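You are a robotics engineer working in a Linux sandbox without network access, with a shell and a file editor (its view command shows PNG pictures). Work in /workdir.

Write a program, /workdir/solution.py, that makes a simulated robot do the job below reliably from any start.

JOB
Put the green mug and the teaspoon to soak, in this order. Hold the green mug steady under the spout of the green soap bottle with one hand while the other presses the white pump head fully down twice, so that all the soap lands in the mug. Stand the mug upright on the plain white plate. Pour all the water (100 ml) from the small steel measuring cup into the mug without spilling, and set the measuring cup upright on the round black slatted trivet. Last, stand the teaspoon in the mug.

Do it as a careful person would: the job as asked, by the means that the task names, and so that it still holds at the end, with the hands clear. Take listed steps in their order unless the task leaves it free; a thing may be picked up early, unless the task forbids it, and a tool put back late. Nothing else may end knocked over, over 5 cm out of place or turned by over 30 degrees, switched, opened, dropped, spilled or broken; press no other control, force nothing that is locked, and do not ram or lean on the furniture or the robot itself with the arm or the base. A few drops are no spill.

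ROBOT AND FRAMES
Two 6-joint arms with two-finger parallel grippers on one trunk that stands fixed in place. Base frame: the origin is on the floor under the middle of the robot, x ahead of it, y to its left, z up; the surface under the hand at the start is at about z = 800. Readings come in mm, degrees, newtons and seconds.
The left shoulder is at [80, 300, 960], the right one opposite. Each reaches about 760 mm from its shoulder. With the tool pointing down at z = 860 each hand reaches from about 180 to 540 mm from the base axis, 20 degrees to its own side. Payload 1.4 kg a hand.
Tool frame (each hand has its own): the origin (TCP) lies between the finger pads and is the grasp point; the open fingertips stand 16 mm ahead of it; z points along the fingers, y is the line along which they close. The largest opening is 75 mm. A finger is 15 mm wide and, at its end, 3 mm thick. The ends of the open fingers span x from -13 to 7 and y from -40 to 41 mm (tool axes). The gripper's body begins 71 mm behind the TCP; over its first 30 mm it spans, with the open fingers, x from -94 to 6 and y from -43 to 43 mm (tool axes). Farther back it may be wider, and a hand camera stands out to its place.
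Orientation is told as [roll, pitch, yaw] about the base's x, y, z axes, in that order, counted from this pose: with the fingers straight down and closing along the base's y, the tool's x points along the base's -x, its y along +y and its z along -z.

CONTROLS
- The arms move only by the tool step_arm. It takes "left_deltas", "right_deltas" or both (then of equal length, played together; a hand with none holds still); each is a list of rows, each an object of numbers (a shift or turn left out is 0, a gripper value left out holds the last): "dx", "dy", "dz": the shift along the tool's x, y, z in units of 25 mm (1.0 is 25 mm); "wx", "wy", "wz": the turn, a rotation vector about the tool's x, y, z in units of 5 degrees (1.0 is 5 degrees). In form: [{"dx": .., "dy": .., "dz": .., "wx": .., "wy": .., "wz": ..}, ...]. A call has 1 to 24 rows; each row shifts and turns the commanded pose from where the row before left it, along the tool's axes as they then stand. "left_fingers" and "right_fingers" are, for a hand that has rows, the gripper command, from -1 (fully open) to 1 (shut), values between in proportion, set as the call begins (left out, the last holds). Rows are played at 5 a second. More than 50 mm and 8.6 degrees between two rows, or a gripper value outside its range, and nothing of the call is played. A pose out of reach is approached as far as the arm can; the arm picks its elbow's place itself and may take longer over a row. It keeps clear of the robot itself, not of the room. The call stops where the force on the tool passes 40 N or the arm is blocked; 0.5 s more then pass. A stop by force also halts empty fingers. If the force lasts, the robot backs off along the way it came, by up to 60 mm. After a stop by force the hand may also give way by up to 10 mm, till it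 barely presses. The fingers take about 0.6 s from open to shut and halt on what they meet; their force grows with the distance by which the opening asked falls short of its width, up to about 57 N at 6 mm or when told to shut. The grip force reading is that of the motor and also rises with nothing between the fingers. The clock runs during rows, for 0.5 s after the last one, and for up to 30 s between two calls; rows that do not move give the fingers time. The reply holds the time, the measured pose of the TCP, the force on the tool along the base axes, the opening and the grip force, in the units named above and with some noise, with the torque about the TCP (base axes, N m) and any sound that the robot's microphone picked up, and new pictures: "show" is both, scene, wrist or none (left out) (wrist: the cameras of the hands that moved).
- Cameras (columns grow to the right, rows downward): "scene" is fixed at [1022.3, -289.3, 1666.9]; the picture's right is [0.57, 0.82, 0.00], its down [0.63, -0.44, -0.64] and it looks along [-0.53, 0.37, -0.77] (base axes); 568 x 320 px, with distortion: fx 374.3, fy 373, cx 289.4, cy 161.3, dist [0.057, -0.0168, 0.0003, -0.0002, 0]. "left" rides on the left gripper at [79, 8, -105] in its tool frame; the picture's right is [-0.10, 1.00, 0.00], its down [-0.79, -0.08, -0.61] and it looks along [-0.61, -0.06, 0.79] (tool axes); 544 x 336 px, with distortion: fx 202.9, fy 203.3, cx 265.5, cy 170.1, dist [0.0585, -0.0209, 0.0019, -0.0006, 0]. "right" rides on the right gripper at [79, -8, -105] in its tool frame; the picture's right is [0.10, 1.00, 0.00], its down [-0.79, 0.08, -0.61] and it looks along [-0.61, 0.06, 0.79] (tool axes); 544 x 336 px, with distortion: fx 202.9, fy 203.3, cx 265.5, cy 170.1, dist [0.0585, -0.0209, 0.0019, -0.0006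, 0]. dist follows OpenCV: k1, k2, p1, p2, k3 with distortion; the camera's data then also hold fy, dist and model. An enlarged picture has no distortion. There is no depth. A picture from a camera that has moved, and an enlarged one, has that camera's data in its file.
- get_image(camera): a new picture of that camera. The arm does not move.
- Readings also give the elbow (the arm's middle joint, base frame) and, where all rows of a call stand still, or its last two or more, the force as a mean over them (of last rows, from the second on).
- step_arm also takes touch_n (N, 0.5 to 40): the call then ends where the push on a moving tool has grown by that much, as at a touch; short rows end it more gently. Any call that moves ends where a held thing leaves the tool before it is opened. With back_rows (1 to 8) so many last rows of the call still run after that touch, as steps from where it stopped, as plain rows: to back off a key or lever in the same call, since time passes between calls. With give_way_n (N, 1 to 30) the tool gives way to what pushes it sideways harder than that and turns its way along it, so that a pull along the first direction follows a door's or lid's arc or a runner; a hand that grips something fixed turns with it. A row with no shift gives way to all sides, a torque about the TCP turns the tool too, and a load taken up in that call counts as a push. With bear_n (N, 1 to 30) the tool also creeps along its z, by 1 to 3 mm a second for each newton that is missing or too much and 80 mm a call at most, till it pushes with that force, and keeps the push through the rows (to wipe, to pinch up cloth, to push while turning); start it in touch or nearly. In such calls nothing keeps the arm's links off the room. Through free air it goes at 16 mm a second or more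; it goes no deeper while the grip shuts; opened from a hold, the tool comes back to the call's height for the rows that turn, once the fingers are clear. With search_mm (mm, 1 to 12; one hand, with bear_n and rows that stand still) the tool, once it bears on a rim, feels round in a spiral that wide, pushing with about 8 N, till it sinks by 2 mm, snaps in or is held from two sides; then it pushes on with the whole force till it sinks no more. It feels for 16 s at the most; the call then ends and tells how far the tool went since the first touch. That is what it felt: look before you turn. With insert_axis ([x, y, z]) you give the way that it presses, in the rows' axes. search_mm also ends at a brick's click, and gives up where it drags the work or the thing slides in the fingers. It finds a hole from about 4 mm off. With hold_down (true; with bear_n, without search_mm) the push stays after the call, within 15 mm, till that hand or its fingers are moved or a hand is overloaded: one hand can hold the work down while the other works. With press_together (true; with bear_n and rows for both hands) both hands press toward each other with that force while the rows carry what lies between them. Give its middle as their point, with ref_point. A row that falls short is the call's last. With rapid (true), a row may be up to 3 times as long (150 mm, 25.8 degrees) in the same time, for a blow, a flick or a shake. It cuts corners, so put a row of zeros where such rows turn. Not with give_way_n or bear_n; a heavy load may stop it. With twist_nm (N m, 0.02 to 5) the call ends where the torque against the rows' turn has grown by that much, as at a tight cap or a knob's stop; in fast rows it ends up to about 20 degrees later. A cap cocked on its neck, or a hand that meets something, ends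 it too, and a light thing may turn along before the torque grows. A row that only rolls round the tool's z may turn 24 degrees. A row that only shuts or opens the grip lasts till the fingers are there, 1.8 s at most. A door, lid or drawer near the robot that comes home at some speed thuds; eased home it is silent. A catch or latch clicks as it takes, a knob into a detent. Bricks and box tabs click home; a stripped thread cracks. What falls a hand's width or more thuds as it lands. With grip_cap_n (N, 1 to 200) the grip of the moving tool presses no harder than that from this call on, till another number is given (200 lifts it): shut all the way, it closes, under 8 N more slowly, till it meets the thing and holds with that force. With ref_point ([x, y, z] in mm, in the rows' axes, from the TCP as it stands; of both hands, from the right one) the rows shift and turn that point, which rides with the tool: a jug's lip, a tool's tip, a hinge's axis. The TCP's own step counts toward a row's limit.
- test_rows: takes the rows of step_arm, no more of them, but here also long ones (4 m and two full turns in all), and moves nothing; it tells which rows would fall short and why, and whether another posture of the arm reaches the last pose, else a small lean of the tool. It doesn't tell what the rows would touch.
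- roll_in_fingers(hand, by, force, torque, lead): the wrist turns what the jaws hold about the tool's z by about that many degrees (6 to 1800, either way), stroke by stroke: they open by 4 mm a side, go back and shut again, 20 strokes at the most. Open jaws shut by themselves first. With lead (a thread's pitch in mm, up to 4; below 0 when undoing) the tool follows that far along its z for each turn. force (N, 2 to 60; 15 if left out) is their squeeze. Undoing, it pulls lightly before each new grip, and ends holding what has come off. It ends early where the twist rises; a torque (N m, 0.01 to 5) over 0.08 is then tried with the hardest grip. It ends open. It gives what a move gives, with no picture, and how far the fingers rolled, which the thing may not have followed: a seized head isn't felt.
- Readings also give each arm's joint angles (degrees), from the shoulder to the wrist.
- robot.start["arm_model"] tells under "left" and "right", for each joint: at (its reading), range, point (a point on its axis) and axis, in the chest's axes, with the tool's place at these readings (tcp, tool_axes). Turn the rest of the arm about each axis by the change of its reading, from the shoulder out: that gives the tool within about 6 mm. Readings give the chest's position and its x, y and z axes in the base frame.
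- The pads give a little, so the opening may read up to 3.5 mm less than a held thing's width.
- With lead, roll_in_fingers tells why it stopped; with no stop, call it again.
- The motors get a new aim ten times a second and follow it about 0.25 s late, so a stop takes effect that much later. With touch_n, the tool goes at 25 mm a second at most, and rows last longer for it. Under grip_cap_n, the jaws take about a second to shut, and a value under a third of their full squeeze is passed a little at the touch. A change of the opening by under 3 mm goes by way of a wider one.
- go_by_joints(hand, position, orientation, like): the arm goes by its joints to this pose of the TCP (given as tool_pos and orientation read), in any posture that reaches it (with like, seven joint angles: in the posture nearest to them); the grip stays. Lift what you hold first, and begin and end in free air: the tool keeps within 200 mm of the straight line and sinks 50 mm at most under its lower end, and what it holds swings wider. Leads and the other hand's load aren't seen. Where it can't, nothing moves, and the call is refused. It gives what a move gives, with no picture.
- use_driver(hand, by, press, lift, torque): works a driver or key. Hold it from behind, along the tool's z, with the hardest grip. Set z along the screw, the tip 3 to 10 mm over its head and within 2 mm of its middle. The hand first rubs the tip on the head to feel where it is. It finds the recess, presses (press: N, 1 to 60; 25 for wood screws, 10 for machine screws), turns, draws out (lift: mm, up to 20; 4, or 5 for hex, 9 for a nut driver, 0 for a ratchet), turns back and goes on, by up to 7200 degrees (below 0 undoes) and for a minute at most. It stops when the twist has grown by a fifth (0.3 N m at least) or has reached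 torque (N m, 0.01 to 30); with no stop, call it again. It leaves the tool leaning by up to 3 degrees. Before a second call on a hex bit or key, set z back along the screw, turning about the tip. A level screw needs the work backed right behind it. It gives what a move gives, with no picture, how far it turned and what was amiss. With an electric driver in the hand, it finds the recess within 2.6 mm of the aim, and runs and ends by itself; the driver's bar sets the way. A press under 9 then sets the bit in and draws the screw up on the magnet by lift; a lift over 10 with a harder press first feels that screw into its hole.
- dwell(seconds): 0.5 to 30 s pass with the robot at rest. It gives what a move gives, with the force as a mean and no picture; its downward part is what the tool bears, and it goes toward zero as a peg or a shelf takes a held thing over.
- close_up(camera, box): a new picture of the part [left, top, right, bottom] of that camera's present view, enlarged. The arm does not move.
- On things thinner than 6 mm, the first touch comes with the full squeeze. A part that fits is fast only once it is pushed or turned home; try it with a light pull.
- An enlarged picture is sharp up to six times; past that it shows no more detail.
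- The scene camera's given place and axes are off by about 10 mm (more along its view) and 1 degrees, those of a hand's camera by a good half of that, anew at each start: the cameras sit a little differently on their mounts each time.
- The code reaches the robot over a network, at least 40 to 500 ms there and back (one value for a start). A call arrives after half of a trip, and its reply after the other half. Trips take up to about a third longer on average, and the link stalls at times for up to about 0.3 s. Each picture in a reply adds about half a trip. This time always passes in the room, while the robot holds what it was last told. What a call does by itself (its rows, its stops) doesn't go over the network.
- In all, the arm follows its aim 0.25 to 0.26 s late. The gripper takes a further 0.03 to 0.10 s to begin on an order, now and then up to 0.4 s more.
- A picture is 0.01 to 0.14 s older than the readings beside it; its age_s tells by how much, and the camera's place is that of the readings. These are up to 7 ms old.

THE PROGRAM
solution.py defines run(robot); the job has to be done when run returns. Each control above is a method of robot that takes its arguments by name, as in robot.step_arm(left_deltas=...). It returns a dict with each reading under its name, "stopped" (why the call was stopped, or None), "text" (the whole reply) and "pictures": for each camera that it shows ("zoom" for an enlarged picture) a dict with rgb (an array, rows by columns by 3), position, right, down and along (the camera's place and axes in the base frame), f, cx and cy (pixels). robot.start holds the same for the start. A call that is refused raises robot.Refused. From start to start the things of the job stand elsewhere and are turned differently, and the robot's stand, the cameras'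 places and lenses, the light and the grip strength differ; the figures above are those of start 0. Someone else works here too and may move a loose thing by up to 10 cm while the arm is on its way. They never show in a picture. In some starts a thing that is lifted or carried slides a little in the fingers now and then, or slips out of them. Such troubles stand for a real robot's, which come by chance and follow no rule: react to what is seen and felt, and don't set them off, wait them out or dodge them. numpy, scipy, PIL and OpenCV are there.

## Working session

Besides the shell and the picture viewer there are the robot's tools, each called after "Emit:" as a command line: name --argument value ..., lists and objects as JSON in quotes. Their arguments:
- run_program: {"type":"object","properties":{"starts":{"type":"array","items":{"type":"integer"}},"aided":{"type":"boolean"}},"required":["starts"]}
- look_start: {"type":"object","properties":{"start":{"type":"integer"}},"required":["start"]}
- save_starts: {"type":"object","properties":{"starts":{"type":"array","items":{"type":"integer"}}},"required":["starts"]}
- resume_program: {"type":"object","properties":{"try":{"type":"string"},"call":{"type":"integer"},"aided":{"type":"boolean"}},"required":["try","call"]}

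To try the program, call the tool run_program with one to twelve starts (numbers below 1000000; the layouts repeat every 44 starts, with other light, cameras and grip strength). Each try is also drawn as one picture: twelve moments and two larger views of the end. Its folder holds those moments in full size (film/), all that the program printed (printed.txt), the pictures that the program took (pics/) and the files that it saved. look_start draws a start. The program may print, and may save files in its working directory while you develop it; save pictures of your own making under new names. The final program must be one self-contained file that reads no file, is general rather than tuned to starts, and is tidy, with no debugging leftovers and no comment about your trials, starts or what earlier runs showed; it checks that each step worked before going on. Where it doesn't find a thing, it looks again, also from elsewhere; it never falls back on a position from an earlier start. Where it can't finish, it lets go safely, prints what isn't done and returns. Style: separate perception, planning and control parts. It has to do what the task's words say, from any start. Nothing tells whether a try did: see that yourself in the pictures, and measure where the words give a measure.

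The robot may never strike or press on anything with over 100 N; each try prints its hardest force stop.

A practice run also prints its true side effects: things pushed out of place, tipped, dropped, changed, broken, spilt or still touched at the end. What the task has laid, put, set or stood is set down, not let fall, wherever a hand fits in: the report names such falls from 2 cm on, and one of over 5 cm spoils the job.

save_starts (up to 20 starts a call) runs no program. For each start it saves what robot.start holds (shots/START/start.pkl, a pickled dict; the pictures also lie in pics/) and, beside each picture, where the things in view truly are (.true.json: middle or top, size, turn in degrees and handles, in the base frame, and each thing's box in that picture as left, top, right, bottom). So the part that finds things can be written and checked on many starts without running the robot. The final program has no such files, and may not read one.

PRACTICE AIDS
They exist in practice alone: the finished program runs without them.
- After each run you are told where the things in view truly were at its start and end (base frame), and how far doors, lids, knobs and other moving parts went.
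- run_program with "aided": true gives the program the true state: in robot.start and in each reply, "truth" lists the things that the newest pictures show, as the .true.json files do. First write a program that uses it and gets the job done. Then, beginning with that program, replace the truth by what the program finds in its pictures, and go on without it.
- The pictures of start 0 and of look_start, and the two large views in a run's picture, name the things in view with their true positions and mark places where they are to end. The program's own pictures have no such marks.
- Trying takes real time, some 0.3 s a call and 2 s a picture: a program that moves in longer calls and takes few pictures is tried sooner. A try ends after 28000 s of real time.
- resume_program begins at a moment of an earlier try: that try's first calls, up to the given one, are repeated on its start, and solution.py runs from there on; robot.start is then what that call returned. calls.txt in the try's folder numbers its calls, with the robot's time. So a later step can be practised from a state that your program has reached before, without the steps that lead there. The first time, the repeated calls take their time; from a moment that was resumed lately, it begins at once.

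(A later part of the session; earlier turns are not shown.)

```bash
cd /workdir; cat src/b_perception.py
```

```text
from a_models import *  # dev-only

# ======================================================================================
# PERCEPTION: outlines of the things, matched to pictures and fused in one belief
# ======================================================================================

# A mark is a point of a thing with what a picture should show there. Its columns: point (3),
# tangent (3), radius of the tube whose outline it lies on (signed), cue, weight.
EDGE, GREEN, NOT_GREEN, DARK, PLAIN, BUSY = range(6)


def marks(points, count, radius=0.0, cue=EDGE, weight=1.0):
    """Marks along a line; with a radius, along both outlines of a tube round it."""
    cuts = spaced(points, 2 * count + 1)
    tangents = np.diff(cuts[::2], axis=0)
    rows = np.c_[cuts[1::2], tangents / length(tangents)[:, None]]
    return np.vstack([np.c_[rows, np.tile([offset, cue, weight], (count, 1))] for offset in {radius, -radius}])


def upright(bottom, top):
    return [(0, 0, bottom), (0, 0, top)]


def both_sides(points, count, **options):
    return [marks(np.asarray(points) * [1, sign, 1], count, **options) for sign in (1, -1)]


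CUP_HANDLE_SIDE = np.array([(43, 7.3, 50.4), (85, 8.3, 50.4), (114, 9.8, 50.2), (122, 7.6, 50.3), (125.5, 2, 50.3)])
SPOON_BOWL_SIDE = np.array([(-23, 0, 9), (-21, 5.4, 9), (-14, 11, 8.5), (-4, 14, 8.4), (5, 14.6, 8.3), (13, 13, 8.4), (21.5, 6, 8.7)])

# For each thing: the marks that look alike from every side, and those that tell how it is turned.
MARKS = {
    "mug": ([marks(arc(37.4, 94.6), 28), marks(arc(37, 1.7), 20, weight=0.7), marks(upright(8, 90), 7, 38.4),
             *[marks(arc(35.5, z), 12, cue=GREEN) for z in (20, 47, 75)], marks(arc(18, 95), 6, cue=NOT_GREEN, weight=2)],
            [marks(MUG_HANDLE, 10, 5.7), marks(MUG_HANDLE[1:-1], 8, cue=GREEN, weight=1.5)]),
    "cup": ([marks(arc(38.8, 52), 32), marks(upright(8, 48), 3, 36.8, weight=0.4), marks(arc(36.4, 0.5), 16, weight=0.3),
             marks(arc(20, 52), 6, cue=NOT_GREEN), marks(upright(15, 35), 3, 55, PLAIN, 0.4)],
            both_sides(CUP_HANDLE_SIDE, 10)),
    "spoon": ([marks(arc(6, 8), 5, cue=BUSY), marks(arc(42, 0), 8, cue=PLAIN, weight=0.5)],
              [*both_sides(SPOON_BOWL_SIDE, 10), marks(SPOON_HANDLE[:4], 6, 1.7), marks(SPOON_HANDLE[3:], 6, 2.9),
               marks(SPOON_HANDLE[1:], 5, 17, PLAIN, 0.5), marks([(130, -9, 3), (130, 9, 3)], 2, cue=PLAIN)]),
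    "bottle": ([marks(upright(8, 96), 8, 39.3), marks(arc(38.4, 1), 20, weight=0.7), marks(arc(39.2, 100.5), 16, weight=0.3),
                marks(upright(120, 131), 2, 15.5), marks(arc(15, 175.5), 10, weight=0.5),
                *[marks(arc(r, z), 8, cue=GREEN) for r, z in ((36.5, 17), (36.5, 90), (24, 109), (10, 124))],
                marks(arc(7, 176), 4, cue=NOT_GREEN)],
               [marks([(17, 0, 167.8), (72, 0, 167.8)], 7, 3.0, weight=0.8), marks([(20, 0, 168), (70, 0, 168)], 4, cue=NOT_GREEN),
                *[marks(arc(40, z, -50, 50), 5, weight=0.7) for z in (29.5, 80)],
                *both_sides([(24.6, 31.5, 33), (24.6, 31.5, 75)], 3, weight=0.7),
                *[marks(arc(39, z, -42, 42), 5, cue=NOT_GREEN) for z in (40, 68)], marks(arc(36.5, 54, 70, 290), 12, cue=GREEN)]),
    "plate": ([marks(arc(99.4, 19.2), 48), marks(arc(68, 19), 12, cue=PLAIN), marks(arc(30, 19), 5, cue=PLAIN)], []),
    "trivet": ([marks(arc(90.3, 16), 48), marks(arc(85, 18), 24, cue=DARK), marks(arc(25, 17), 8, cue=NOT_GREEN)], []),
    "roll": ([marks(arc(55.6, 230), 24), marks(arc(20, 229.5), 12), marks(upright(10, 225), 10, 55.5), marks(arc(55.7, 0), 16),
              marks(upright(40, 150), 5, 25, PLAIN)], []),
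    "jug": ([marks(arc(60, 145), 28), marks(upright(10, 70), 4, 52), marks(upright(70, 135), 4, 56.5),
             marks(arc(50, 1), 20), marks(arc(30, 100), 6, cue=NOT_GREEN)], []),
}
CORES = {"mug": (35.0, 4.0, 92.0), "cup": (35.0, 4.0, 49.0), "bottle": (36.0, 4.0, 97.0)}


@dataclass
class Outline:
    marks: np.ndarray
    core: tuple = None

    @classmethod
    def of(cls, name, body=True, turned=True, on_table=True):
        rows = np.vstack(MARKS[name][0] * body + MARKS[name][1] * turned).astype(np.float32)
        return cls(rows if on_table else rows[rows[:, 7] != PLAIN], CORES.get(name))

    @classmethod
    def of_fingers(cls, opening):
        outer = np.array([(6, 3.1, 12), (6, 5, 0), (6, 8.4, -15), (6, 14.9, -30), (6, 21.2, -45), (6, 24.2, -54)])
        inner = np.array([(-7, 0.2, 14), (-20, 0.7, 2), (-35, 1.8, -14), (-48, 2.6, -29)])
        apart = [0, opening / 2.0, 0]
        return cls(np.vstack(both_sides(outer + apart, 12) + both_sides(inner + apart, 9)).astype(np.float32))

    def behind_core(self, points, rays):
        """Which points the thing's own body hides."""
        if self.core is None:
            return np.zeros(points.shape[:-1], bool)
        radius, bottom, top = self.core
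        x, y, z = np.moveaxis(points, -1, 0)
        dx, dy, dz = np.moveaxis(rays, -1, 0)
        a, b = dx * dx + dy * dy + 1e-6, x * dx + y * dy
        root = np.sqrt(np.maximum(b * b - a * (x * x + y * y - radius ** 2), 0.0))
        dz = np.where(dz == 0, 1e-6, dz)
        low, high = (bottom - z) / dz, (top - z) / dz
        enter = np.maximum(np.maximum((-b - root) / a, np.minimum(low, high)), 0.0)
        return enter < np.minimum((-b + root) / a, np.maximum(low, high))


def camera_pose(picture):
    pose = shift(picture["position"])
    axes = np.stack([picture[axis] for axis in ("right", "down", "along")], -1)
    pose[:3, :3] = Rotation.from_matrix(axes).as_matrix()
    return pose


def pinhole(picture, f, centre, size):
    """The picture as a plain pinhole camera would have taken it, and where it has content."""
    lens = np.array([[picture["f"], 0, picture["cx"]], [0, picture.get("fy", picture["f"]), picture["cy"]], [0, 0, 1]])
    plain = np.array([[f, 0, centre[0]], [0, f, centre[1]], [0, 0, 1]])
    u, v = cv2.initUndistortRectifyMap(lens, np.asarray(picture.get("dist", np.zeros(5))), None, plain, size, cv2.CV_32FC1)
    height, width = picture["rgb"].shape[:2]
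    inset = np.minimum(np.minimum(u, width - 1 - u), np.minimum(v, height - 1 - v))
    return cv2.remap(picture["rgb"], u, v, cv2.INTER_LINEAR, borderMode=cv2.BORDER_REPLICATE), np.maximum(inset, 0.0)


def ramp(values, low, high):
    return np.clip((values - low) / (high - low), 0.0, 1.0)


class View:
    """Pictures from one place, joined and turned into maps of the cues."""

    def __init__(self, camera, pictures):
        self.camera, self.f = camera, float(pictures[0]["f"])
        corners = np.array([(np.array([(0, 0), p["rgb"].shape[1::-1]]) - (p["cx"], p["cy"])) * self.f / p["f"] for p in pictures])
        self.centre = -corners[:, 0].min(0)
        self.size = tuple(int(n) for n in corners[:, 1].max(0) + self.centre)
        total, share = np.zeros(self.size[::-1] + (3,), np.float32), np.zeros(self.size[::-1], np.float32)
        for picture in pictures:
            rgb, inset = pinhole(picture, self.f, self.centre, self.size)
            total += rgb * (inset + 1e-4)[..., None]
            share += inset + 1e-4
        self.rgb = (total / share[..., None]).astype(np.uint8)
        self.blank = share < 2.5
        self.cover = np.where(self.blank, 0, np.inf).astype(np.float32)
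        self._find_cues()

    def _find_cues(self):
        smooth = cv2.GaussianBlur(self.rgb.astype(np.float32), (0, 0), 0.9)
        gx, gy = (cv2.Sobel(smooth, cv2.CV_32F, *order, scale=0.125) for order in ((1, 0), (0, 1)))
        power, doubled = cv2.cartToPolar((gx * gx - gy * gy).mean(-1), 2.0 * (gx * gy).mean(-1))
        slope = np.sqrt(power)
        grain = float(np.clip(np.percentile(slope[::3, ::3], 35), 0.35, 1.2))
        dx, dy = (np.int16(50.0 * part) for part in cv2.polarToCart(slope, doubled / 2.0))
        ridge = cv2.Canny(dx, dy, 90.0 * grain, 140.0 * grain, L2gradient=True) > 0
        strength = (ridge * slope / (slope + 4.0 * grain)).astype(np.float32)
        self._edges, self._blurred = cv2.merge(cv2.polarToCart(strength, doubled)), (None, None)

        red, green, blue = cv2.split(smooth + 6.0)
        bright, dim = np.maximum(np.maximum(red, green), blue), np.minimum(np.minimum(red, green), blue)
        white = np.percentile(bright[::3, ::3], 92)
        greenness = ramp(1.0 - np.maximum(red, blue) / green, 0.08, 0.22)
        calm = 1.0 - ramp(cv2.blur(slope, (3, 3)), 2.0 + 2.0 * grain, 5.0 + 3.0 * grain)
        plain = calm * ramp(bright / white, 0.33, 0.48) * ramp(dim / bright, 0.7, 0.78)
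        cues = [np.ones_like(red), greenness, 1.0 - greenness, 1.0 - ramp(bright / white, 0.6, 0.8), plain, 1.0 - calm]
        self.cues = np.stack([np.uint8(255.0 * cue) for cue in cues], -1)

    def edges(self, blur):
        """Thin edges as vectors of twice their normal's angle, spread over some pixels."""
        blur = 1.5 ** round(np.log(blur) / np.log(1.5))
        if self._blurred[0] != blur:
            self._blurred = blur, cv2.GaussianBlur(self._edges, (0, 0), blur) * np.float32(2.5 * blur)
        return self._blurred[1]

    def pixels(self, points):
        """Pixels of points that are given in the camera's frame."""
        return points[..., :2] * (self.f / np.maximum(points[..., 2:], 10.0)) + self.centre.astype(points.dtype)

    def cells(self, pixels):
        u, v = (np.clip(pixels[..., i] + 0.5, 0, self.size[i] - 1).astype(np.int32) for i in (0, 1))
        return v, u

    def hide(self, parts):
        """Note the convex parts (in the camera's frame) that may stand before a thing."""
        self.cover.fill(np.inf)
        rim = direction(np.arange(0.0, 360.0, 45.0))
        for part in sorted(parts, key=lambda part: -part[:, 2].mean()):
            part = part[part[:, 2] > 15.0]
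            if len(part):
                points = (part[:, None, :3] + (part[:, None, 3:] + 2.0) * rim).reshape(-1, 3)
                hull = cv2.convexHull(np.int32(np.clip(self.pixels(points), -5000, 5000)))
                cv2.fillConvexPoly(self.cover, hull, float(part[:, 2].mean()))
        self.cover[self.blank] = 0.0

    def project(self, outline, poses):
        """Pixels, normals and depths of the marks, and which of them face the camera."""
        poses = poses.astype(np.float32) if len(poses) > 10 else poses
        points, tangents, radii = outline.marks[:, :3], outline.marks[:, 3:6], outline.marks[:, 6:7]
        rays = inverse(poses)[:, None, :3, 3] - points
        across = np.cross(tangents, rays)
        distance = np.sqrt((across * across).sum(-1, keepdims=True)) + 1e-6
        across /= distance
        sine = np.clip(radii / distance, -0.9, 0.9)
        normals = np.sqrt(1.0 - sine * sine) * across + sine * np.cross(across, tangents)
        points = points + radii * normals
        rotations = np.swapaxes(poses[:, :3, :3], 1, 2)
        inside = points @ rotations + poses[:, None, :3, 3]
        normals = (normals @ rotations)[..., :2]
        normals /= np.sqrt((normals * normals).sum(-1, keepdims=True)) + 1e-9
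        return self.pixels(inside), normals, inside[..., 2], ~outline.behind_core(points, rays)

    def strength(self, cells, normals, blur):
        """How strong an edge with these normals lies at these cells; negative for one that crosses."""
        field, (x, y) = self.edges(blur)[cells], np.moveaxis(normals, -1, 0)
        return np.clip(field[..., 0] * (x * x - y * y) + field[..., 1] * 2.0 * x * y, -0.5, 0.8)

    def judge(self, outline, poses, blur):
        """For each pose: how well what is seen of the thing fits (about 0 to 1), and how much is seen."""
        cue, weights = outline.marks[:, 7].astype(int), outline.marks[:, 8]
        fits, shares = [], []
        for chunk in np.array_split(poses, 1 + len(poses) * len(cue) // 100000):
            pixels, normals, depths, facing = self.project(outline, chunk)
            cells = self.cells(pixels)
            seen = weights * (facing & (self.cover[cells] > np.maximum(depths, 0.0)) & (depths > 20.0))
            edge, colour = seen * (cue == EDGE), seen * (cue != EDGE)
            fit = (edge * self.strength(cells, normals, blur)).sum(1) / (0.8 * edge.sum(1) + 1.0)
            fits.append(fit - (colour * (1.0 - self.cues[cells + (cue,)] / np.float32(255))).sum(1) / (colour.sum(1) + 1.0))
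            shares.append(seen.sum(1) / np.maximum((weights * facing).sum(1), 0.6 * weights.sum()))
        return np.concatenate(fits), np.concatenate(shares)


def evidence(fit, share):
    return share * (fit - 0.15)


@dataclass
class Match:
    """A thing's pose in one view, as a twist from the expected one."""
    step: np.ndarray
    information: np.ndarray
    fit: float
    share: float
    surprise: float


def normal_motion(view, outline, pose, step):
    """The marks at a pose, and how far each moves across its edge for each part of a twist."""
    pixels, normals, depths, facing = view.project(outline, pose @ twist(step + np.vstack([np.zeros(6), 0.01 * np.eye(6)])))
    seen = facing[0] & (view.cover[view.cells(pixels[0])] > np.maximum(depths[0], 0.0)) & (depths[0] > 20.0)
    seen &= outline.marks[:, 7] == EDGE
    jacobian = ((pixels[1:] - pixels[0]) * normals[0]).sum(-1).T / 0.01
    return pixels[0][seen], normals[0][seen], depths[0][seen], outline.marks[seen, 8], jacobian[seen]


def refine(view, outline, pose, prior, step):
    """Pull the outline onto the nearest edges."""
    offsets, information = np.arange(-8.0, 8.5, 0.5), np.zeros((6, 6))
    for width in (3.0, 2.5, 2.0, 1.6, 1.4, 1.4):
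        pixels, normals, depths, weights, jacobian = normal_motion(view, outline, pose, step)
        cells = view.cells(pixels[:, None] + offsets[:, None] * normals[:, None])
        pull = np.maximum(view.strength(cells, normals[:, None], 0.7), 0.0) ** 2 * np.exp(-0.5 * (offsets / width) ** 2)
        total = pull.sum(1) + 1e-9
        variance = (0.7 ** 2 + (0.7 * view.f / depths) ** 2) * max(1.0, len(pixels) / 16.0)
        weighted = jacobian.T * (weights * total / (total + 0.3) / variance)
        information = weighted @ jacobian
        step = step + np.linalg.solve(information + prior, weighted @ (pull @ offsets / total) - prior @ step)
    fit, share = view.judge(outline, (pose @ twist(step))[None], 1.5)
    return Match(step, information, float(fit[0]), float(share[0]), float(step @ prior @ step))


def match(view, outline, pose, spread, rng):
    """The best fit among the poses that a covariance round the expected one allows."""
    root, prior = np.linalg.cholesky(spread), np.linalg.inv(spread)
    jacobian = normal_motion(view, outline, pose, np.zeros(6))[-1]
    doubt = np.sqrt(((jacobian @ root) ** 2).sum(1).mean()) if len(jacobian) else 0.0
    best, scale = np.zeros((1, 6)), 1.3
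    while doubt * scale > 1.2:
        count = int(np.clip(60.0 * doubt * scale, 150, 1500))
        tries = np.vstack([best, best[np.arange(count) % len(best)] + scale * rng.standard_normal((count, 6))])
        merit = evidence(*view.judge(outline, pose @ twist(tries @ root.T), np.clip(doubt * scale / 3.5, 1.5, 6.0)))
< truncated lines 264-399 >
...     block, moved = self.block[side, "slack"], np.abs(joints - self.joints[side]).max()
        keep = np.exp(-moved / 40.0) * (1.0 - 0.1 * min(moved, 1.0))
        self.state[block] *= keep
        self.spread[block] *= keep
        self.spread[:, block] *= keep
        self.loosen((side, "slack"), np.sqrt(1.0 - keep ** 2) * np.array(self.ARM_DOUBT["slack"]))
        self.joints[side], self.opening[side] = joints, opening


def peaks(spots, merit, apart, count):
    """The best spots that lie some way from each other."""
    order, chosen = np.argsort(-merit), []
    while len(order) and len(chosen) < count:
        chosen.append(order[0])
        order = order[length(spots[order] - spots[order[0]]) > apart]
    return chosen


class Table:
    """A map of the table within reach: where it is, where it is bare, and where something unknown lies."""

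    STEP, CLUTTER_HEIGHT = 5.0, 150.0
    CORNER = np.array([100.0, -950.0])
    GRID = CORNER + STEP * np.moveaxis(np.mgrid[:170, :380], 0, -1)
    IN_REACH = np.min([length(GRID - arm_root("left")[:2]), length(GRID - arm_root("right")[:2])], axis=0) < 880.0

    def __init__(self):
        self.inside = self.IN_REACH
        self._room = np.zeros(self.inside.shape, np.float32)
        self._clutter = np.full(self.inside.shape, 999.0, np.float32)

    def survey(self, view, eye):
        """Map it from a view in which the known things and the arms have been hidden."""
        cells = view.cells(view.pixels(carry(eye, np.dstack([self.GRID, np.full(self.inside.shape, TABLE_Z)]))))
        known, colour = np.isfinite(view.cover[cells]), view.rgb[cells].astype(float) + 1.0
        plain = (view.cues[cells][..., PLAIN] > 128) & ~known
        light = colour.mean(-1)
        top = np.median(colour[plain & (light >= np.percentile(light[plain], 75))], axis=0)
        ratio = colour / top
        alike = plain & (ratio.min(-1) > 0.68) & (ratio.min(-1) > 0.9 * ratio.max(-1))
        count, labels = cv2.connectedComponents(np.uint8(self._grow(alike, -6.0)), connectivity=4)
        bright = np.bincount(labels[ratio.min(-1) > 0.88], minlength=count)[1:]
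        bare = self._grow(np.isin(labels, 1 + np.flatnonzero(bright > 0.1 * bright.max())), 6.0)
        hull = cv2.fillConvexPoly(np.zeros(bare.shape, np.uint8), cv2.convexHull(cv2.findNonZero(np.uint8(bare))), 1) > 0
        strange = self._grow(hull, -15.0) & ~alike & ~self._grow(known, 20.0)
        strange = self._grow(self._grow(strange, -6.0), 6.0) | view.blank[cells]
        self.inside = self._grow(hull, 15.0) & self.IN_REACH
        self._clutter = self._distance(strange & (np.cumsum(bare, axis=0) * self.STEP > 60.0))
        self._room = self._distance(~hull | strange)

    def _distance(self, mask):
        return np.minimum(cv2.distanceTransform(np.uint8(~mask), cv2.DIST_L2, 5), 200.0) * self.STEP

    def _grow(self, mask, by):
        return self._distance(mask) <= by if by > 0 else self._distance(~mask) > -by

    def _cells(self, points):
        index = np.int32((points[..., :2] - self.CORNER) / self.STEP + 0.5)
        return tuple(np.clip(index[..., i], 0, self.inside.shape[i] - 1) for i in (0, 1))

    def spots(self, near=None, within=np.inf):
        return self.GRID[self.inside & (True if near is None else length(self.GRID - near[:2]) < within)]

    def room(self, points):
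        """How far these points lie from the table's edge and from unknown things."""
        return self._room[self._cells(points)]

    def clutter_distance(self, points):
        return np.hypot(self._clutter[self._cells(points)], np.maximum(points[..., 2] - TABLE_Z - self.CLUTTER_HEIGHT, 0.0))


class Sight:
    """Takes pictures, finds the things in them and keeps the belief up to date."""

    ORDER = ("bottle", "trivet", "mug", "roll", "jug", "plate", "cup", "spoon")
    FIT = {"mug": 0.45, "cup": 0.42, "spoon": 0.38, "bottle": 0.42, "plate": 0.25, "trivet": 0.55, "roll": 0.33, "jug": 0.33}
    FIRST_FIT = {"mug": 0.5, "cup": 0.55, "spoon": 0.5, "bottle": 0.45, "plate": 0.45, "trivet": 0.7, "roll": 0.55, "jug": 0.62}
    DETAIL = {"mug": 0.45, "cup": 0.45, "spoon": 0.62, "bottle": 0.42}
    YAWS = np.arange(0.0, 360.0, 4.0)

    def __init__(self, robot, belief):
        self.robot, self.belief = robot, belief
        self.table, self.rng = Table(), np.random.default_rng(0)
        self.turn_votes = {}

    def rest(self, seconds):
        self.belief.read(self.robot.dwell(seconds=seconds))

    def hand_view(self, side):
        self.rest(0.5)
        return View(side, [self.robot.get_image(camera=side)["pictures"][side]])

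    def _zoom(self, centre, part):
        """An enlarged part of the scene camera's picture."""
        size = np.array(self.robot.start["pictures"]["scene"]["rgb"].shape[1::-1])
        corner = np.clip(np.asarray(centre) - part / 2.0, 0.0, 1.0 - part)
        box = [int(round(n)) for n in np.r_[corner * size, (corner + part) * size]]
        return self.robot.close_up(camera="scene", box=box)["pictures"]["zoom"]

    def overview(self):
        return View("scene", [self._zoom((u, v), 0.4) for u in (0.2, 0.5, 0.8) for v in (0.2, 0.5, 0.8)])

    def scene_view(self, point, reach):
        """The scene camera's view of what lies within some reach of a point."""
        picture, inside = self.robot.start["pictures"]["scene"], carry(inverse(self.belief.camera("scene")), point)
        size, scale = np.array(picture["rgb"].shape[1::-1]), picture["f"] / inside[2]
        centre = (inside[:2] * scale + (picture["cx"], picture["cy"])) / size
        return View("scene", [self._zoom(centre, float(np.clip(2.0 * reach * scale / size[1], 0.2, 0.5)))])

    def _match(self, view, outline, function):
        pose, jacobian = self.belief.linearise(function)
        spread = jacobian @ self.belief.spread @ jacobian.T + 1e-6 * np.eye(6)
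        return match(view, outline, pose, spread, self.rng), jacobian

    def _hide(self, view, without=()):
        eye = inverse(self.belief.camera(view.camera))
        view.hide([move_beads(eye, part) for part in self.belief.parts(without)])
        return eye

    def _hide_others(self, view, name):
        return self._hide(view, (name, "plate", "trivet"))

    def _outline(self, name):
        return Outline.of(name, turned=name not in self.turn_votes, on_table=name not in self.belief.holder and on_table(self.belief.pose(name)))

    def _match_thing(self, view, name):
        self._hide_others(view, name)
        return self._match(view, self._outline(name), lambda x: inverse(self.belief.camera(view.camera, x)) @ self.belief.pose(name, x))

    def see_fingers(self, view):
        """Learn how a hand's camera sits on its mount from the fingers in its picture."""
        belief, side = self.belief, view.camera
        view.hide([])
        found, jacobian = self._match(view, Outline.of_fingers(belief.opening[side]),
                                      lambda x: inverse(belief.camera(side, x)) @ belief.tool(side, x))
        if found.fit > 0.6:
            belief.absorb(jacobian, found)
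        return found.fit > 0.6

    def see(self, view, name, shifted=None):
        """Look for a thing where it is believed to be: True, False, or None if the view can't tell.

        With shifted, it may lie off by about that much.
        """
        if shifted is not None:
            spread = self.belief.spread.copy()
            self.belief.shake(name, shifted)
            verdict = self.see(view, name)
            self.belief.spread = self.belief.spread if verdict else spread
            return verdict
        belief = self.belief
        expected = self._hide_others(view, name) @ belief.pose(name)
        detail = view.f / max(expected[2, 3], 1.0) / self.DETAIL.get(name, 0.35)
        if view.judge(self._outline(name), expected[None], 1.5)[1][0] < 0.25 or detail < 0.7:
            return None
        found, jacobian = self._match_thing(view, name)
        self.last = found  # dev-only
        if found.share < (0.3 if name in belief.holder else 0.4):
            return None
        if found.fit < self.FIT[name] or found.surprise > 25.0:
            return False if detail > 1.0 and found.share > 0.6 else None
        belief.absorb(jacobian, found)
        if name in self.turn_votes:
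            self._vote_on_turn(view, name)
        return True

    def _vote_on_turn(self, view, name):
        """Add up over views where a thing's handle or spout points, till one way stands out."""
        belief = self.belief
        poses = inverse(belief.camera(view.camera)) @ belief.pose(name) @ turn("z", self.YAWS)
        blur = np.clip(1.5 * view.f / poses[0, 2, 3], 1.5, 3.0)
        votes = self.turn_votes[name] = self.turn_votes[name] + evidence(*view.judge(Outline.of(name, body=False), poses, blur))
        best = self.YAWS[votes.argmax()]
        if votes.max() > max(votes[np.abs(wrap(self.YAWS - best)) > 25.0].max(), 0.0) + 0.3:
            del self.turn_votes[name]
            belief.define(name, lambda x: belief.local(name, x) @ turn("z", best), [0, 0, 0, 0, 0, 4.0])
            self.see(view, name)

    def track(self, view, name):
        """Like see, but follow a thing that has slid in the fingers or been moved on the table."""
        belief = self.belief
        if name in belief.holder:
            return self.see(view, name, [1.5, 0.5, 1.5, 1.0, 2.0, 1.0]) or self.see(view, name, [7.0, 1.5, 7.0, 3.0, 10.0, 3.0])
        verdict = self.see(view, name, [0.6, 0.6, 0.0, 0.0, 0.0, 0.6 * bool(MARKS[name][1])])
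        if verdict is False:
            place = belief.pose(name)[:3, 3]
            return bool(self.see(view, name, [6.0, 6.0, 1.0, 0.5, 0.5, 6.0 * bool(MARKS[name][1])])
                        or self.find(view, name, self.table.spots(place, 135.0)))
        return verdict

    def track_all(self, view, names=ORDER):
        return {name: self.track(view, name) for name in self.ORDER if name in names and name in self.belief.anchor}

    def choose_hold(self, views, name, poses, doubt):
        """Take the one among these poses in the tool's frame that a held thing shows."""
        belief, merits = self.belief, []
        for pose in poses:
            belief.hold(name, belief.holder[name], pose, doubt)
            found = [self._match_thing(view, name)[0] for view in views]
            merits.append(sum(evidence(one.fit, one.share) - 0.006 * one.surprise for one in found))
        self.results = merits  # dev-only
        belief.hold(name, belief.holder[name], poses[int(np.argmax(merits))], doubt)
        for view in views:
            self.see(view, name)

    def spoon_stands(self, view):
        """Whether the spoon's handle shows over the rim of the mug."""
        mug = self._hide(view, ("mug", "plate")) @ self.belief.pose("mug")
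        outline = Outline(marks([(0, 0, -22), (0, 0, 38)], 14, 2.6).astype(np.float32), None)
        around, skew, lean = (grid.ravel() for grid in np.mgrid[:360:3.0, -30:31:15.0, 14:39:6.0])
        poses = mug @ turn("z", around) @ shift([MUG_RADIUS - 6.0, 0.0, MUG_HEIGHT]) @ turn("z", skew) @ turn("y", lean)
        spread = np.diag(np.square([1.5, 1.5, 0.1, 3.0, 3.0, 0.1]))
        best = poses[peaks(poses[:, :3, 3], evidence(*view.judge(outline, poses, 1.5)), 5.0, 6)]
        found = max((match(view, outline, pose, spread, self.rng) for pose in best), key=lambda one: evidence(one.fit, one.share))
        self.last, self.best = found, best  # dev-only
        return found.fit > 0.55 and found.share > 0.7

    def _ground(self, points):
        """How high over the table a thing would rest at these places."""
        heights = np.zeros(points.shape[:-1])
        for name in PROFILES.keys() & self.belief.anchor.keys():
            heights = np.maximum(heights, np.interp(length((points - self.belief.pose(name)[:3, 3])[..., :2]), *PROFILES[name], right=0.0))
        return heights

    def _resting(self, name, spots, yaws):
        poses = standing(spots[..., 0], spots[..., 1], yaws).reshape(-1, 4, 4)
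        if name in CARRIED:
            near, far = (self._ground(carry(poses, [along, 0.0, 0.0])) for along in (0.0, 110.0 * (name == "spoon")))
            poses = poses @ shift(np.outer(near, UP)) @ turn("y", np.degrees(np.arctan2(near - far, 110.0)))
        return poses

    def _candidates(self, view, name, spots):
        """The best poses among these spots: first by the round body alone, then in every turn."""
        eye = self._hide_others(view, name)
        poses = eye @ self._resting(name, spots, 0.0)
        blur = np.clip(3.0 * view.f / np.median(length(poses[:, :3, 3])), 1.5, 5.0)
        fit, share = view.judge(Outline.of(name, turned=False), poses, blur)
        merit = np.where(share > 0.3, np.sqrt(share) * (fit + 0.5), -9.0)
        spots = spots[peaks(spots, merit, *((6.0, 250) if name == "spoon" else (15.0, 20)))]
        poses = self._resting(name, spots[:, None], self.YAWS if MARKS[name][1] else np.zeros(1))
        merit = evidence(*view.judge(Outline.of(name), eye @ poses, blur))
        poses = poses[peaks(carry(poses, [60.0, 0, 0]), merit, 15.0, 6)]
        spread = np.diag(np.square([4.0, 4.0, 4.0, 1.0, 1.0, 3.0]))
        return [(pose, match(view, Outline.of(name), eye @ pose, spread, self.rng)) for pose in poses]

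    def find(self, view, name, spots):
        """Search these spots for a thing; if it is there, the belief has it from now on."""
        belief = self.belief
        for other in set(belief.anchor) - set(belief.holder) - {name}:
            stacked = {name, other} & set(CARRIED) and {name, other} & set(PROFILES)
            if SOLIDS[other].drums and not stacked:
                room = SOLIDS[other].drums[0][0] + (SOLIDS[name].drums[0][0] if SOLIDS[name].drums else 15.0)
                spots = spots[length(spots - belief.pose(other)[:2, 3]) > room - 12.0]
        if not len(spots):
            return False
        pose, found = max(self._candidates(view, name, spots), key=lambda pair: evidence(pair[1].fit, pair[1].share))
        self.last = self.first = found  # dev-only
        if found.fit < self.FIRST_FIT[name] or found.share < 0.4:
            return False
        rocking = 1.0 + 8.0 * (name == "spoon" and not on_table(pose))
        belief.place(name, pose @ twist(found.step * [1, 1, 0, 0, 0, 1]),
                     [25.0, 25.0, 0.3 * rocking, 0.3 * rocking, 0.3 * rocking, 8.0 if name == "spoon" else 0.1])
        if name in CORES:
            self.turn_votes[name] = np.zeros(len(self.YAWS))
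        self.see(view, name)
        return True

    def find_missing(self, view, names):
        """Search a view for those of the things that are not known yet."""
        for name in self.ORDER:
            if name in names and name not in self.belief.anchor:
                self.find(view, name, self.table.GRID[self.table.IN_REACH] if name == "roll" else self.table.spots())

    def map_table(self, view):
        self.table.survey(view, self._hide(view))
```

```bash
cd /workdir; sed -n 260,402p src/b_perception.py
```

```text
    while doubt * scale > 1.2:
        count = int(np.clip(60.0 * doubt * scale, 150, 1500))
        tries = np.vstack([best, best[np.arange(count) % len(best)] + scale * rng.standard_normal((count, 6))])
        merit = evidence(*view.judge(outline, pose @ twist(tries @ root.T), np.clip(doubt * scale / 3.5, 1.5, 6.0)))
        best, scale = tries[np.argsort(0.006 * (tries ** 2).sum(1) - merit)[:20]], 0.5 * scale
    found = [refine(view, outline, pose, prior, step) for step in np.vstack([np.zeros(6), best[:3] @ root.T])[:1 + 3 * (len(best) > 1)]]
    return max(found, key=lambda m: evidence(m.fit, m.share) - 0.006 * m.surprise)


class Belief:
    """A Kalman filter over the errors of cameras and arms and over the poses of the things.

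    Each block of the state has six numbers. A thing's block is a twist from its anchor, which lies
    in the base frame or, while the thing is held, in the tool frame of its holder.
    """

    ARM_DOUBT = {"offset": [0.7, 0.7, 0.7, 3.5, 1.5, 1.5], "base": [15, 8, 10, 0.2, 0.2, 0.2],
                 "mount": [4.5, 4.5, 4.5, 0.5, 0.5, 0.5], "slack": [0.12, 0.15, 0.15, 0.25, 0.25, 0.25]}
    MATCH_FLOOR = np.diag(np.square([0.6, 0.6, 0.6, 0.6, 0.6, 1.0]))

    def __init__(self, start):
        doubts = {"scene": [10, 10, 16, 1, 1, 1], **{name: np.ones(6) for name in SOLIDS},
                  **{(side, part): doubt for side in SIDES for part, doubt in self.ARM_DOUBT.items()}}
        self.block = {key: slice(6 * i, 6 * i + 6) for i, key in enumerate(doubts)}
        self.state = np.zeros(6 * len(doubts))
        self.spread = np.diag(np.square(np.concatenate(list(doubts.values()))))
        self.anchor, self.holder = {}, {}
        self.scene = camera_pose(start["pictures"]["scene"])
        self.joints = {side: read_joints(start, side) for side in SIDES}
        self.opening = {side: start[side + "_gripper_width"] for side in SIDES}
        self.mount = {}
        for side in SIDES:
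            read = forward(self.joints[side], side)
            self.mount[side] = inverse(read) @ camera_pose(start["pictures"][side])
            self.tell(lambda x: self.tool(side, x)[..., :3, 3] - read[:3, 3], [6.0, 6.0, 6.0])

    def _part(self, key, x):
        return (self.state if x is None else x)[..., self.block[key]]

    def model_joints(self, side, x=None):
        """The angles at which the links truly stand."""
        return self.joints[side] + self._part((side, "offset"), x) + self._part((side, "slack"), x)

    def base(self, side, x=None):
        return shift(arm_root(side)) @ twist(self._part((side, "base"), x)) @ shift(-arm_root(side))

    def tool(self, side, x=None):
        return self.base(side, x) @ forward(self.model_joints(side, x), side)

    def camera(self, camera, x=None):
        if camera == "scene":
            return self.scene @ twist(self._part("scene", x))
        return self.tool(camera, x) @ self.mount[camera] @ twist(self._part((camera, "mount"), x))

    def local(self, name, x=None):
        """A thing's pose in its holder's tool frame, or in the base frame if it has no holder."""
        return self.anchor[name] @ twist(self._part(name, x))

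    def pose(self, name, x=None):
        return self.tool(self.holder[name], x) @ self.local(name, x) if name in self.holder else self.local(name, x)

    def parts(self, without=()):
        """The convex parts of the arms and of the things."""
        arms = [move_beads(self.base(side), part) for side in SIDES
                for part in arm_parts(self.model_joints(side), side, self.opening[side])]
        return arms + [move_beads(self.pose(name), part) for name in self.anchor if name not in without
                       for part in SOLIDS[name].parts()]

    def _neighbours(self):
        return self.state + np.vstack([np.zeros_like(self.state), 0.01 * np.eye(len(self.state))])

    def linearise(self, function):
        """A pose that depends on the state, and how it twists as the state changes."""
        poses = function(self._neighbours())
        return poses[0], untwist(inverse(poses[0]) @ poses[1:]).T / 0.01

    def doubt(self, function):
        """The standard deviations of a pose that depends on the state."""
        jacobian = self.linearise(function)[1]
        return np.sqrt(np.diag(jacobian @ self.spread @ jacobian.T))

    def _update(self, jacobian, information, pull):
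        cross = self.spread @ jacobian.T
        gain = cross @ np.linalg.inv(np.eye(len(pull)) + information @ jacobian @ cross)
        self.state = self.state + gain @ pull
        spread = self.spread - gain @ information @ cross.T
        self.spread = (spread + spread.T) / 2.0

    def tell(self, function, doubt):
        """Take in that a function of the state is zero, within these standard deviations."""
        values, information = function(self._neighbours()), np.diag(1.0 / np.square(doubt))
        self._update((values[1:] - values[0]).T / 0.01, information, -information @ values[0])

    def absorb(self, jacobian, found):
        """Take in a match of the pose that has this jacobian."""
        pull = (np.linalg.inv(jacobian @ self.spread @ jacobian.T) + found.information) @ found.step
        damping = np.linalg.inv(np.eye(6) + found.information @ self.MATCH_FLOOR)
        self._update(jacobian, damping @ found.information, damping @ pull)

    def loosen(self, key, doubt):
        self.spread[self.block[key], self.block[key]] += np.diag(np.square(doubt))

    def shake(self, name, doubt):
        """A thing may have shifted: on the table, or (in the tool's axes) between the fingers."""
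        change, local = np.eye(6), self.local(name)
        if name in self.holder:
            change = untwist(inverse(local) @ twist(0.01 * change) @ local).T / 0.01
        self.spread[self.block[name], self.block[name]] += change @ np.diag(np.square(doubt)) @ change.T

    def define(self, name, function, doubt, holder=None):
        """Give a thing a new pose, as a function of the state, with some more doubt."""
        self.anchor[name], jacobian = self.linearise(function)
        change = np.eye(len(self.state))
        change[self.block[name]] = jacobian
        self.spread = change @ self.spread @ change.T
        self.state[self.block[name]] = 0.0
        self.loosen(name, doubt)
        self.holder.pop(name, None)
        if holder:
            self.holder[name] = holder

    def place(self, name, pose, doubt, holder=None):
        self.define(name, lambda x: np.tile(pose, (len(x), 1, 1)), doubt, holder)

    def hold(self, name, side, pose, doubt):
        """A hand holds a thing; its pose and the doubt are in the tool's frame."""
        self.place(name, pose, np.full(6, 0.3), side)
        self.shake(name, doubt)

    def forget(self, name):
        self.anchor.pop(name, None)
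        self.holder.pop(name, None)

    def read(self, reply):
        for side in SIDES:
            self.arm_moved(side, read_joints(reply, side), reply[side + "_gripper_width"])

    def arm_moved(self, side, joints, opening):
        """The play in an arm's joints changes as it moves."""
        block, moved = self.block[side, "slack"], np.abs(joints - self.joints[side]).max()
        keep = np.exp(-moved / 40.0) * (1.0 - 0.1 * min(moved, 1.0))
        self.state[block] *= keep
        self.spread[block] *= keep
```

```bash
cd /workdir; sed -n 1,270p src/c_planning.py
```

```text
from b_perception import *  # dev-only

# ======================================================================================
# PLANNING: free space, routes, grasps and the order of moves
# ======================================================================================

LEVER = np.array([10.0, 10.0, 7.5, 4.2, 3.2, 2.5])
HOVER = 50.0
NARROW = 20.0
PUMP_FORCE = 16.0
CLEAR_HEIGHT = 1090.0


def posture(side, x, y, z, heading, tilt):
    """Joint angles for a pose of the left tool, or for its mirror image."""
    return backward(pointing([x, y * SIGN[side], z], heading * SIGN[side], tilt), side)


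PARK = {side: posture(side, 230, 430, 1130, 35, 45) for side in SIDES}
SURVEY = {side: [posture(side, *pose) for pose in ((270, 370, 1090, 20, 24), (270, 280, 1090, -10, 24), (250, 160, 1090, -40, 24))]
          for side in SIDES}


def travel(first, last):
    """About how far the arm's parts move between two postures."""
    return length((last - first) * LEVER)


def raised(poses, height):
    return shift(np.multiply.outer(height, UP)) @ poses


def combinations(*choices):
    return [grid.ravel() for grid in np.meshgrid(*[np.asarray(c, float) for c in choices], indexing="ij")]


def shortfall(values, plenty):
    return (1.0 - np.clip(values / plenty, 0.0, 1.0)) ** 2


def sphere_gap(these, those):
    return (cdist(these[:, :3], those[:, :3]) - those[:, 3]).min(1) - these[:, 3]


class Space:
    """Where one arm can go among the things and the other arm, as the belief has them."""

    FAR = 60.0

    def __init__(self, belief, table, side, without=(), hollow=(), other_arm=True, floor=TABLE_Z):
        self.side, self.table, self.floor = side, table, floor
        self.base, self.offset = belief.base(side), belief.model_joints(side) - belief.joints[side]
        self.drums, self.clouds = [("mast", MAST, False)], []
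        for name in belief.anchor:
            if name not in without and belief.holder.get(name) != side:
                pose, solid = belief.pose(name), SOLIDS[name]
                x, y, z = pose[:3, 3]
                self.drums += [(name, (x, y, radius, z + bottom, z + top), name in hollow) for radius, bottom, top in solid.drums]
                self.clouds += [(name, move_beads(pose, solid.beads))] if len(solid.beads) else []
        if other_arm:
            other = other_side(side)
            self.clouds += [("arm", move_beads(belief.base(other), part))
                            for part in arm_parts(belief.model_joints(other), other, belief.opening[other])]

    def joints(self, tools):
        """What the joints should read for the tool truly to be at these poses."""
        return backward(inverse(self.base) @ tools, self.side) - self.offset

    def tool(self, joints):
        return self.base @ forward(joints + self.offset, self.side)

    def arm(self, joints, opening):
        return [move_beads(self.base, part) for part in arm_parts(joints + self.offset, self.side, opening)]

    def gaps(self, spheres, ignore=()):
        """How far each sphere is from the nearest thing, leaving the table aside."""
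        flat = spheres.reshape(-1, 4)
        x, y, z, radii = np.ascontiguousarray(flat.T, np.float32)
        gap = np.minimum(self.table.clutter_distance(flat), length(np.maximum(np.abs(flat[:, :3] - BEAM_MIDDLE) - BEAM_HALF, 0.0)))
        for name, (cx, cy, radius, bottom, top), hollow in self.drums:
            near = np.flatnonzero((np.abs(x - cx) < radius + self.FAR + radii) & (np.abs(y - cy) < radius + self.FAR + radii))
            if name not in ignore and len(near):
                out, over = np.hypot(x[near] - cx, y[near] - cy) - radius, np.maximum(bottom - z[near], z[near] - top)
                out = np.abs(out + 2.0) - 2.0 if hollow else out
                distance = np.hypot(np.maximum(out, 0.0), np.maximum(over, 0.0)) + np.minimum(np.maximum(out, over), 0.0)
                gap[near] = np.minimum(gap[near], distance)
        gap = gap - radii
        for name, cloud in self.clouds:
            low, high = (cloud[:, :3] - cloud[:, 3:]).min(0) - self.FAR, (cloud[:, :3] + cloud[:, 3:]).max(0) + self.FAR
            near = np.flatnonzero((y > low[1] - radii) & (y < high[1] + radii) & (z > low[2] - radii) & (z < high[2] + radii)
                                  & (x > low[0] - radii) & (x < high[0] + radii))
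            if name not in ignore and len(near):
                gap[near] = np.minimum(gap[near], sphere_gap(flat[near], cloud))
        return np.minimum(gap, self.FAR).reshape(spheres.shape[:-1])

    def clearance(self, joints, opening, load=None, ignore=(), touching=False):
        """The smallest gap of the arm and its load (beads in the tool's frame) in each posture.

        The load may meet the things in ignore; with touching, it and the fingers may meet the table.
        """
        if len(joints) > 1500:
            return np.concatenate([self.clearance(part, opening, load, ignore, touching) for part in np.array_split(joints, 2)])
        parts = self.arm(joints, opening)
        gap = self.gaps(np.concatenate(parts, 1)).min(1)
        hand = np.concatenate(parts[2 * touching:5], 1)
        if load is not None:
            carried = move_beads(self.tool(joints), load)
            gap = np.minimum(gap, self.gaps(carried, ignore).min(1))
            hand = hand if touching else np.concatenate([hand, carried], 1)
        gap = np.minimum(gap, (hand[..., 2] - hand[..., 3]).min(1) - self.floor)
        own = np.concatenate([parts[-1], np.tile(np.r_[arm_root(self.side) - 35.0 * UP, 65.0], (len(joints), 1, 1))], 1)
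        hand = hand[:, ::2, None]
        return np.minimum(gap, (length(hand[..., :3] - own[:, None, :, :3]) - hand[..., 3] - own[:, None, :, 3]).min((1, 2)))

    def strain(self, paths, opening, load=None, ignore=()):
        """A cost for each path of tool poses that grows near joint limits and obstacles."""
        joints = self.joints(paths)
        room = np.minimum(joint_room(joints), np.nan_to_num(0.6 * (joints[..., 2] - 20.0))).min(-1)
        able = (room > 1.0) & (np.abs(np.diff(joints, axis=-2)).max((-1, -2), initial=0.0) < 70.0)
        costs = np.full(len(paths), np.inf)
        if able.any():
            gap = self.clearance(joints[able].reshape(-1, 6), opening, load, ignore, True).reshape(able.sum(), -1).min(1)
            costs[able] = np.where(gap > 3.0, 3.0 * shortfall(room[able], 22.0) + 4.0 * shortfall(gap, 30.0), np.inf)
        return costs


def load_beads(name, hold):
    """A held thing's beads in the tool's frame; hold is the tool's pose in the thing's frame."""
    return move_beads(inverse(hold), np.vstack(SOLIDS[name].parts()))


class Router:
    """Finds a way between two postures, as legs that are straight in the joints.

    A held vessel is kept level. The margin to obstacles tapers toward ends that lie closer to them.
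    """

    MARGIN, TAPER, STEP = 26.0, 0.16, 20.0

    def __init__(self, space, opening, name=None, hold=None):
        self.space, self.opening = space, opening
        self.load = None if name is None else load_beads(name, hold)
        self.up = hold[2, :3] if name in ("mug", "cup") else None
        self.rng = np.random.default_rng(1)

    def _level(self, joints):
        if self.up is None:
            return joints
        tools = self.space.tool(joints)
        up = tools[:, :3, :3] @ self.up
        axis = np.cross(up, UP)
        sine = length(axis)[:, None] + 1e-9
        tools[:, :3, :3] = twist(np.c_[0 * axis, axis / sine * np.degrees(np.arctan2(sine, up[:, 2:]))])[:, :3, :3] @ tools[:, :3, :3]
        return self.space.joints(tools)

    def _legs(self, firsts, lasts):
        firsts, lasts = np.broadcast_arrays(np.atleast_2d(firsts), np.atleast_2d(lasts))
        counts = 2 + np.int32(travel(firsts, lasts) / self.STEP)
        cuts = np.cumsum(counts)
        joints = self._level(np.vstack([np.linspace(a, b, n) for a, b, n in zip(firsts, lasts, counts)]))
        joints[cuts - counts], joints[cuts - 1] = firsts, lasts
        return np.split(joints, cuts[:-1])

    def _free(self, joints):
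        free = joint_room(joints) > min(joint_room(self.ends).min(), 1.0) - 0.5
        if free.any():
            needed = np.minimum((self.end_gaps - 1.5 + self.TAPER * travel(joints[free, None], self.ends)).min(1), self.MARGIN)
            free[free] = self.space.clearance(joints[free], self.opening, self.load) >= needed
        return free

    def _passable(self, firsts, lasts):
        legs = self._legs(firsts, lasts)
        passable = np.array([travel(leg[1:], leg[:-1]).max() < 3.5 * self.STEP for leg in legs])
        for part in (slice(2, None, 4), slice(None)):
            checked = [leg[part] if len(leg) > 4 else leg for leg, ok in zip(legs, passable) if ok]
            if checked:
                cuts = np.cumsum([0] + [len(leg) for leg in checked[:-1]])
                passable[passable] = np.logical_and.reduceat(self._free(np.vstack(checked)), cuts)
        return passable

    def _samples(self, count, width):
        share = np.clip(self.rng.uniform(-0.4, 1.4, (count, 1)), 0.0, 1.0)
        scatter = width * self.rng.uniform(0.1, 1.0, (count, 1)) * self.rng.standard_normal((count, 6)) / np.sqrt(LEVER * 10.0)
        tools = self.space.tool(self.ends[0] + share * (self.ends[1] - self.ends[0]) + scatter)
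        tools = raised(tools, self.rng.uniform(0.0, 1.0, count) ** 2 * 220.0)
        joints = self.space.joints(tools[(tools[:, 0, 3] > 140.0) & (tools[:, 2, 3] < 1300.0)])
        joints = self._level(joints[joint_room(joints) > -20.0])
        return joints[self._free(joints)][:100]

    def _waypoints(self):
        """Grow a tree from each end till some posture can be reached from both."""
        trees = [[[end]] for end in self.ends]
        for width in (150.0, 220.0, 120.0, 300.0, 200.0, 400.0, 250.0, 300.0):
            nodes, grown = self._samples(500, width), []
            if not len(nodes):
                continue
            for tree in trees:
                tips = np.array([branch[-1] for branch in tree])
                parents = (travel(nodes[:, None], tips) + [60.0 * len(branch) for branch in tree]).argmin(1)
                grown.append({i: tree[parents[i]] + [nodes[i]] for i in np.flatnonzero(self._passable(tips[parents], nodes))})
                tree += grown[-1].values()
            ways = [np.array(grown[0][i] + grown[1][i][-2::-1]) for i in grown[0] if i in grown[1]]
            if ways:
                return min(ways, key=lambda way: travel(way[1:], way[:-1]).sum())
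        return None

    def route(self, start, goal):
        """The legs of a way from start to goal, or None."""
        self.ends = np.array([start, goal])
        self.end_gaps = self.space.clearance(self.ends, self.opening, self.load)
        way = self.ends if self._passable(start, goal)[0] else self._waypoints()
        if way is None:
            return None
        legs = []
        while len(way) > 1:
            skip = 1 + np.flatnonzero(np.r_[True, self._passable(way[0], way[2:]) if len(way) > 2 else []]).max()
            legs, way = legs + self._legs(way[0], way[skip]), way[skip:]
        return legs


def way_up(space, joints, opening, height):
    """Legs that lift an empty hand out from among the things, stepping aside first where that helps."""
    start, facing = space.tool(joints), turn("z", joints[0])
    tilts, heights = np.arange(0.0, 60.0, 1.5), np.linspace(start[2, 3], max(height, start[2, 3] + 10.0), 16)
    attitudes = facing @ turn("y", -tilts) @ inverse(facing) @ shift(-start[:3, 3]) @ start
    best = (-np.inf, None)
    for aside in [np.zeros(3)] + [way * direction(azimuth) for way in (20.0, 40.0, 70.0) for azimuth in np.arange(0.0, 360.0, 30.0)]:
        first = space.joints(between(start, shift(aside) @ start, 6))
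        places = start[:3, 3] + aside + np.outer(heights - start[2, 3], UP)
        options = space.joints(shift(places)[:, None] @ attitudes)
        able = (joint_room(options) > min(joint_room(joints), 2.0) - 0.5) & (options[..., 2] > min(joints[2], 28.0) - 0.5)
        rise = options[np.arange(len(heights)), np.maximum.accumulate(able.argmax(1))]
        path = np.vstack([first, rise])
        if able.any(1).all() and (joint_room(path) > -1.5).all():
            gaps = space.clearance(path, opening)
            gone = np.r_[0.0, np.cumsum(length(np.diff(space.tool(path)[:, :3, 3], axis=0)))]
            merit = np.minimum(gaps - np.minimum(gaps[0] + 0.6 * gone, 30.0), 0.0).min() - 0.05 * length(aside)
            best = max(best, (merit, [first, rise] if aside.any() else [rise]), key=lambda pair: pair[0])
    return best[1]


def viewpoints(space, belief, target, earlier=()):
    """Postures from which a hand's camera has a near and open view of a point, the best first."""
    side, rng = space.side, np.random.default_rng(len(earlier))
    heading, tilt, distance, u, v = rng.uniform([-80, 0, 200, -0.6, -0.6], [80, 55, 480, 0.6, -0.2], (1500, 5)).T
    attitudes = pointing(np.zeros(3), azimuth_of(target - arm_root(side)) + heading, tilt)
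    rays = np.c_[u, v, np.ones_like(u)]
    seen = carry(belief.mount[side], rays * (distance / length(rays))[:, None])
    tools = shift(target - (attitudes[:, :3, :3] @ seen[..., None])[..., 0]) @ attitudes
    eyes = (tools @ belief.mount[side])[:, :3, 3]
    costs = space.strain(tools[:, None], NARROW) + distance / 100.0
    able = np.flatnonzero(np.isfinite(costs))
    if not len(able):
        return []
    joints, costs, eyes = space.joints(tools[able]), costs[able], eyes[able]
    toward = (eyes - target) / distance[able, None]
    line = target + toward[:, None] * np.arange(70.0, 200.0, 20.0)[:, None]
    costs += 3.0 * shortfall(space.gaps(np.concatenate([line, 0 * line[..., :1]], -1)).min(1), 25.0)
    costs += 3.0 * shortfall(toward[:, 2], 0.8) + travel(joints, belief.joints[side]) / 1000.0
    for eye in earlier:
        costs += 4.0 * shortfall(length(toward - (eye - target) / length(eye - target)), 0.8)
    costs[space.clearance(joints, NARROW) < 30.0] = np.inf
    return [(costs[i], joints[i]) for i in np.argsort(costs)[:4] if np.isfinite(costs[i])]


@dataclass(eq=False)
class Grasp:
    """A way to hold a thing. Poses are the tool's in the thing's frame."""
    hold: np.ndarray
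    opening: float
```

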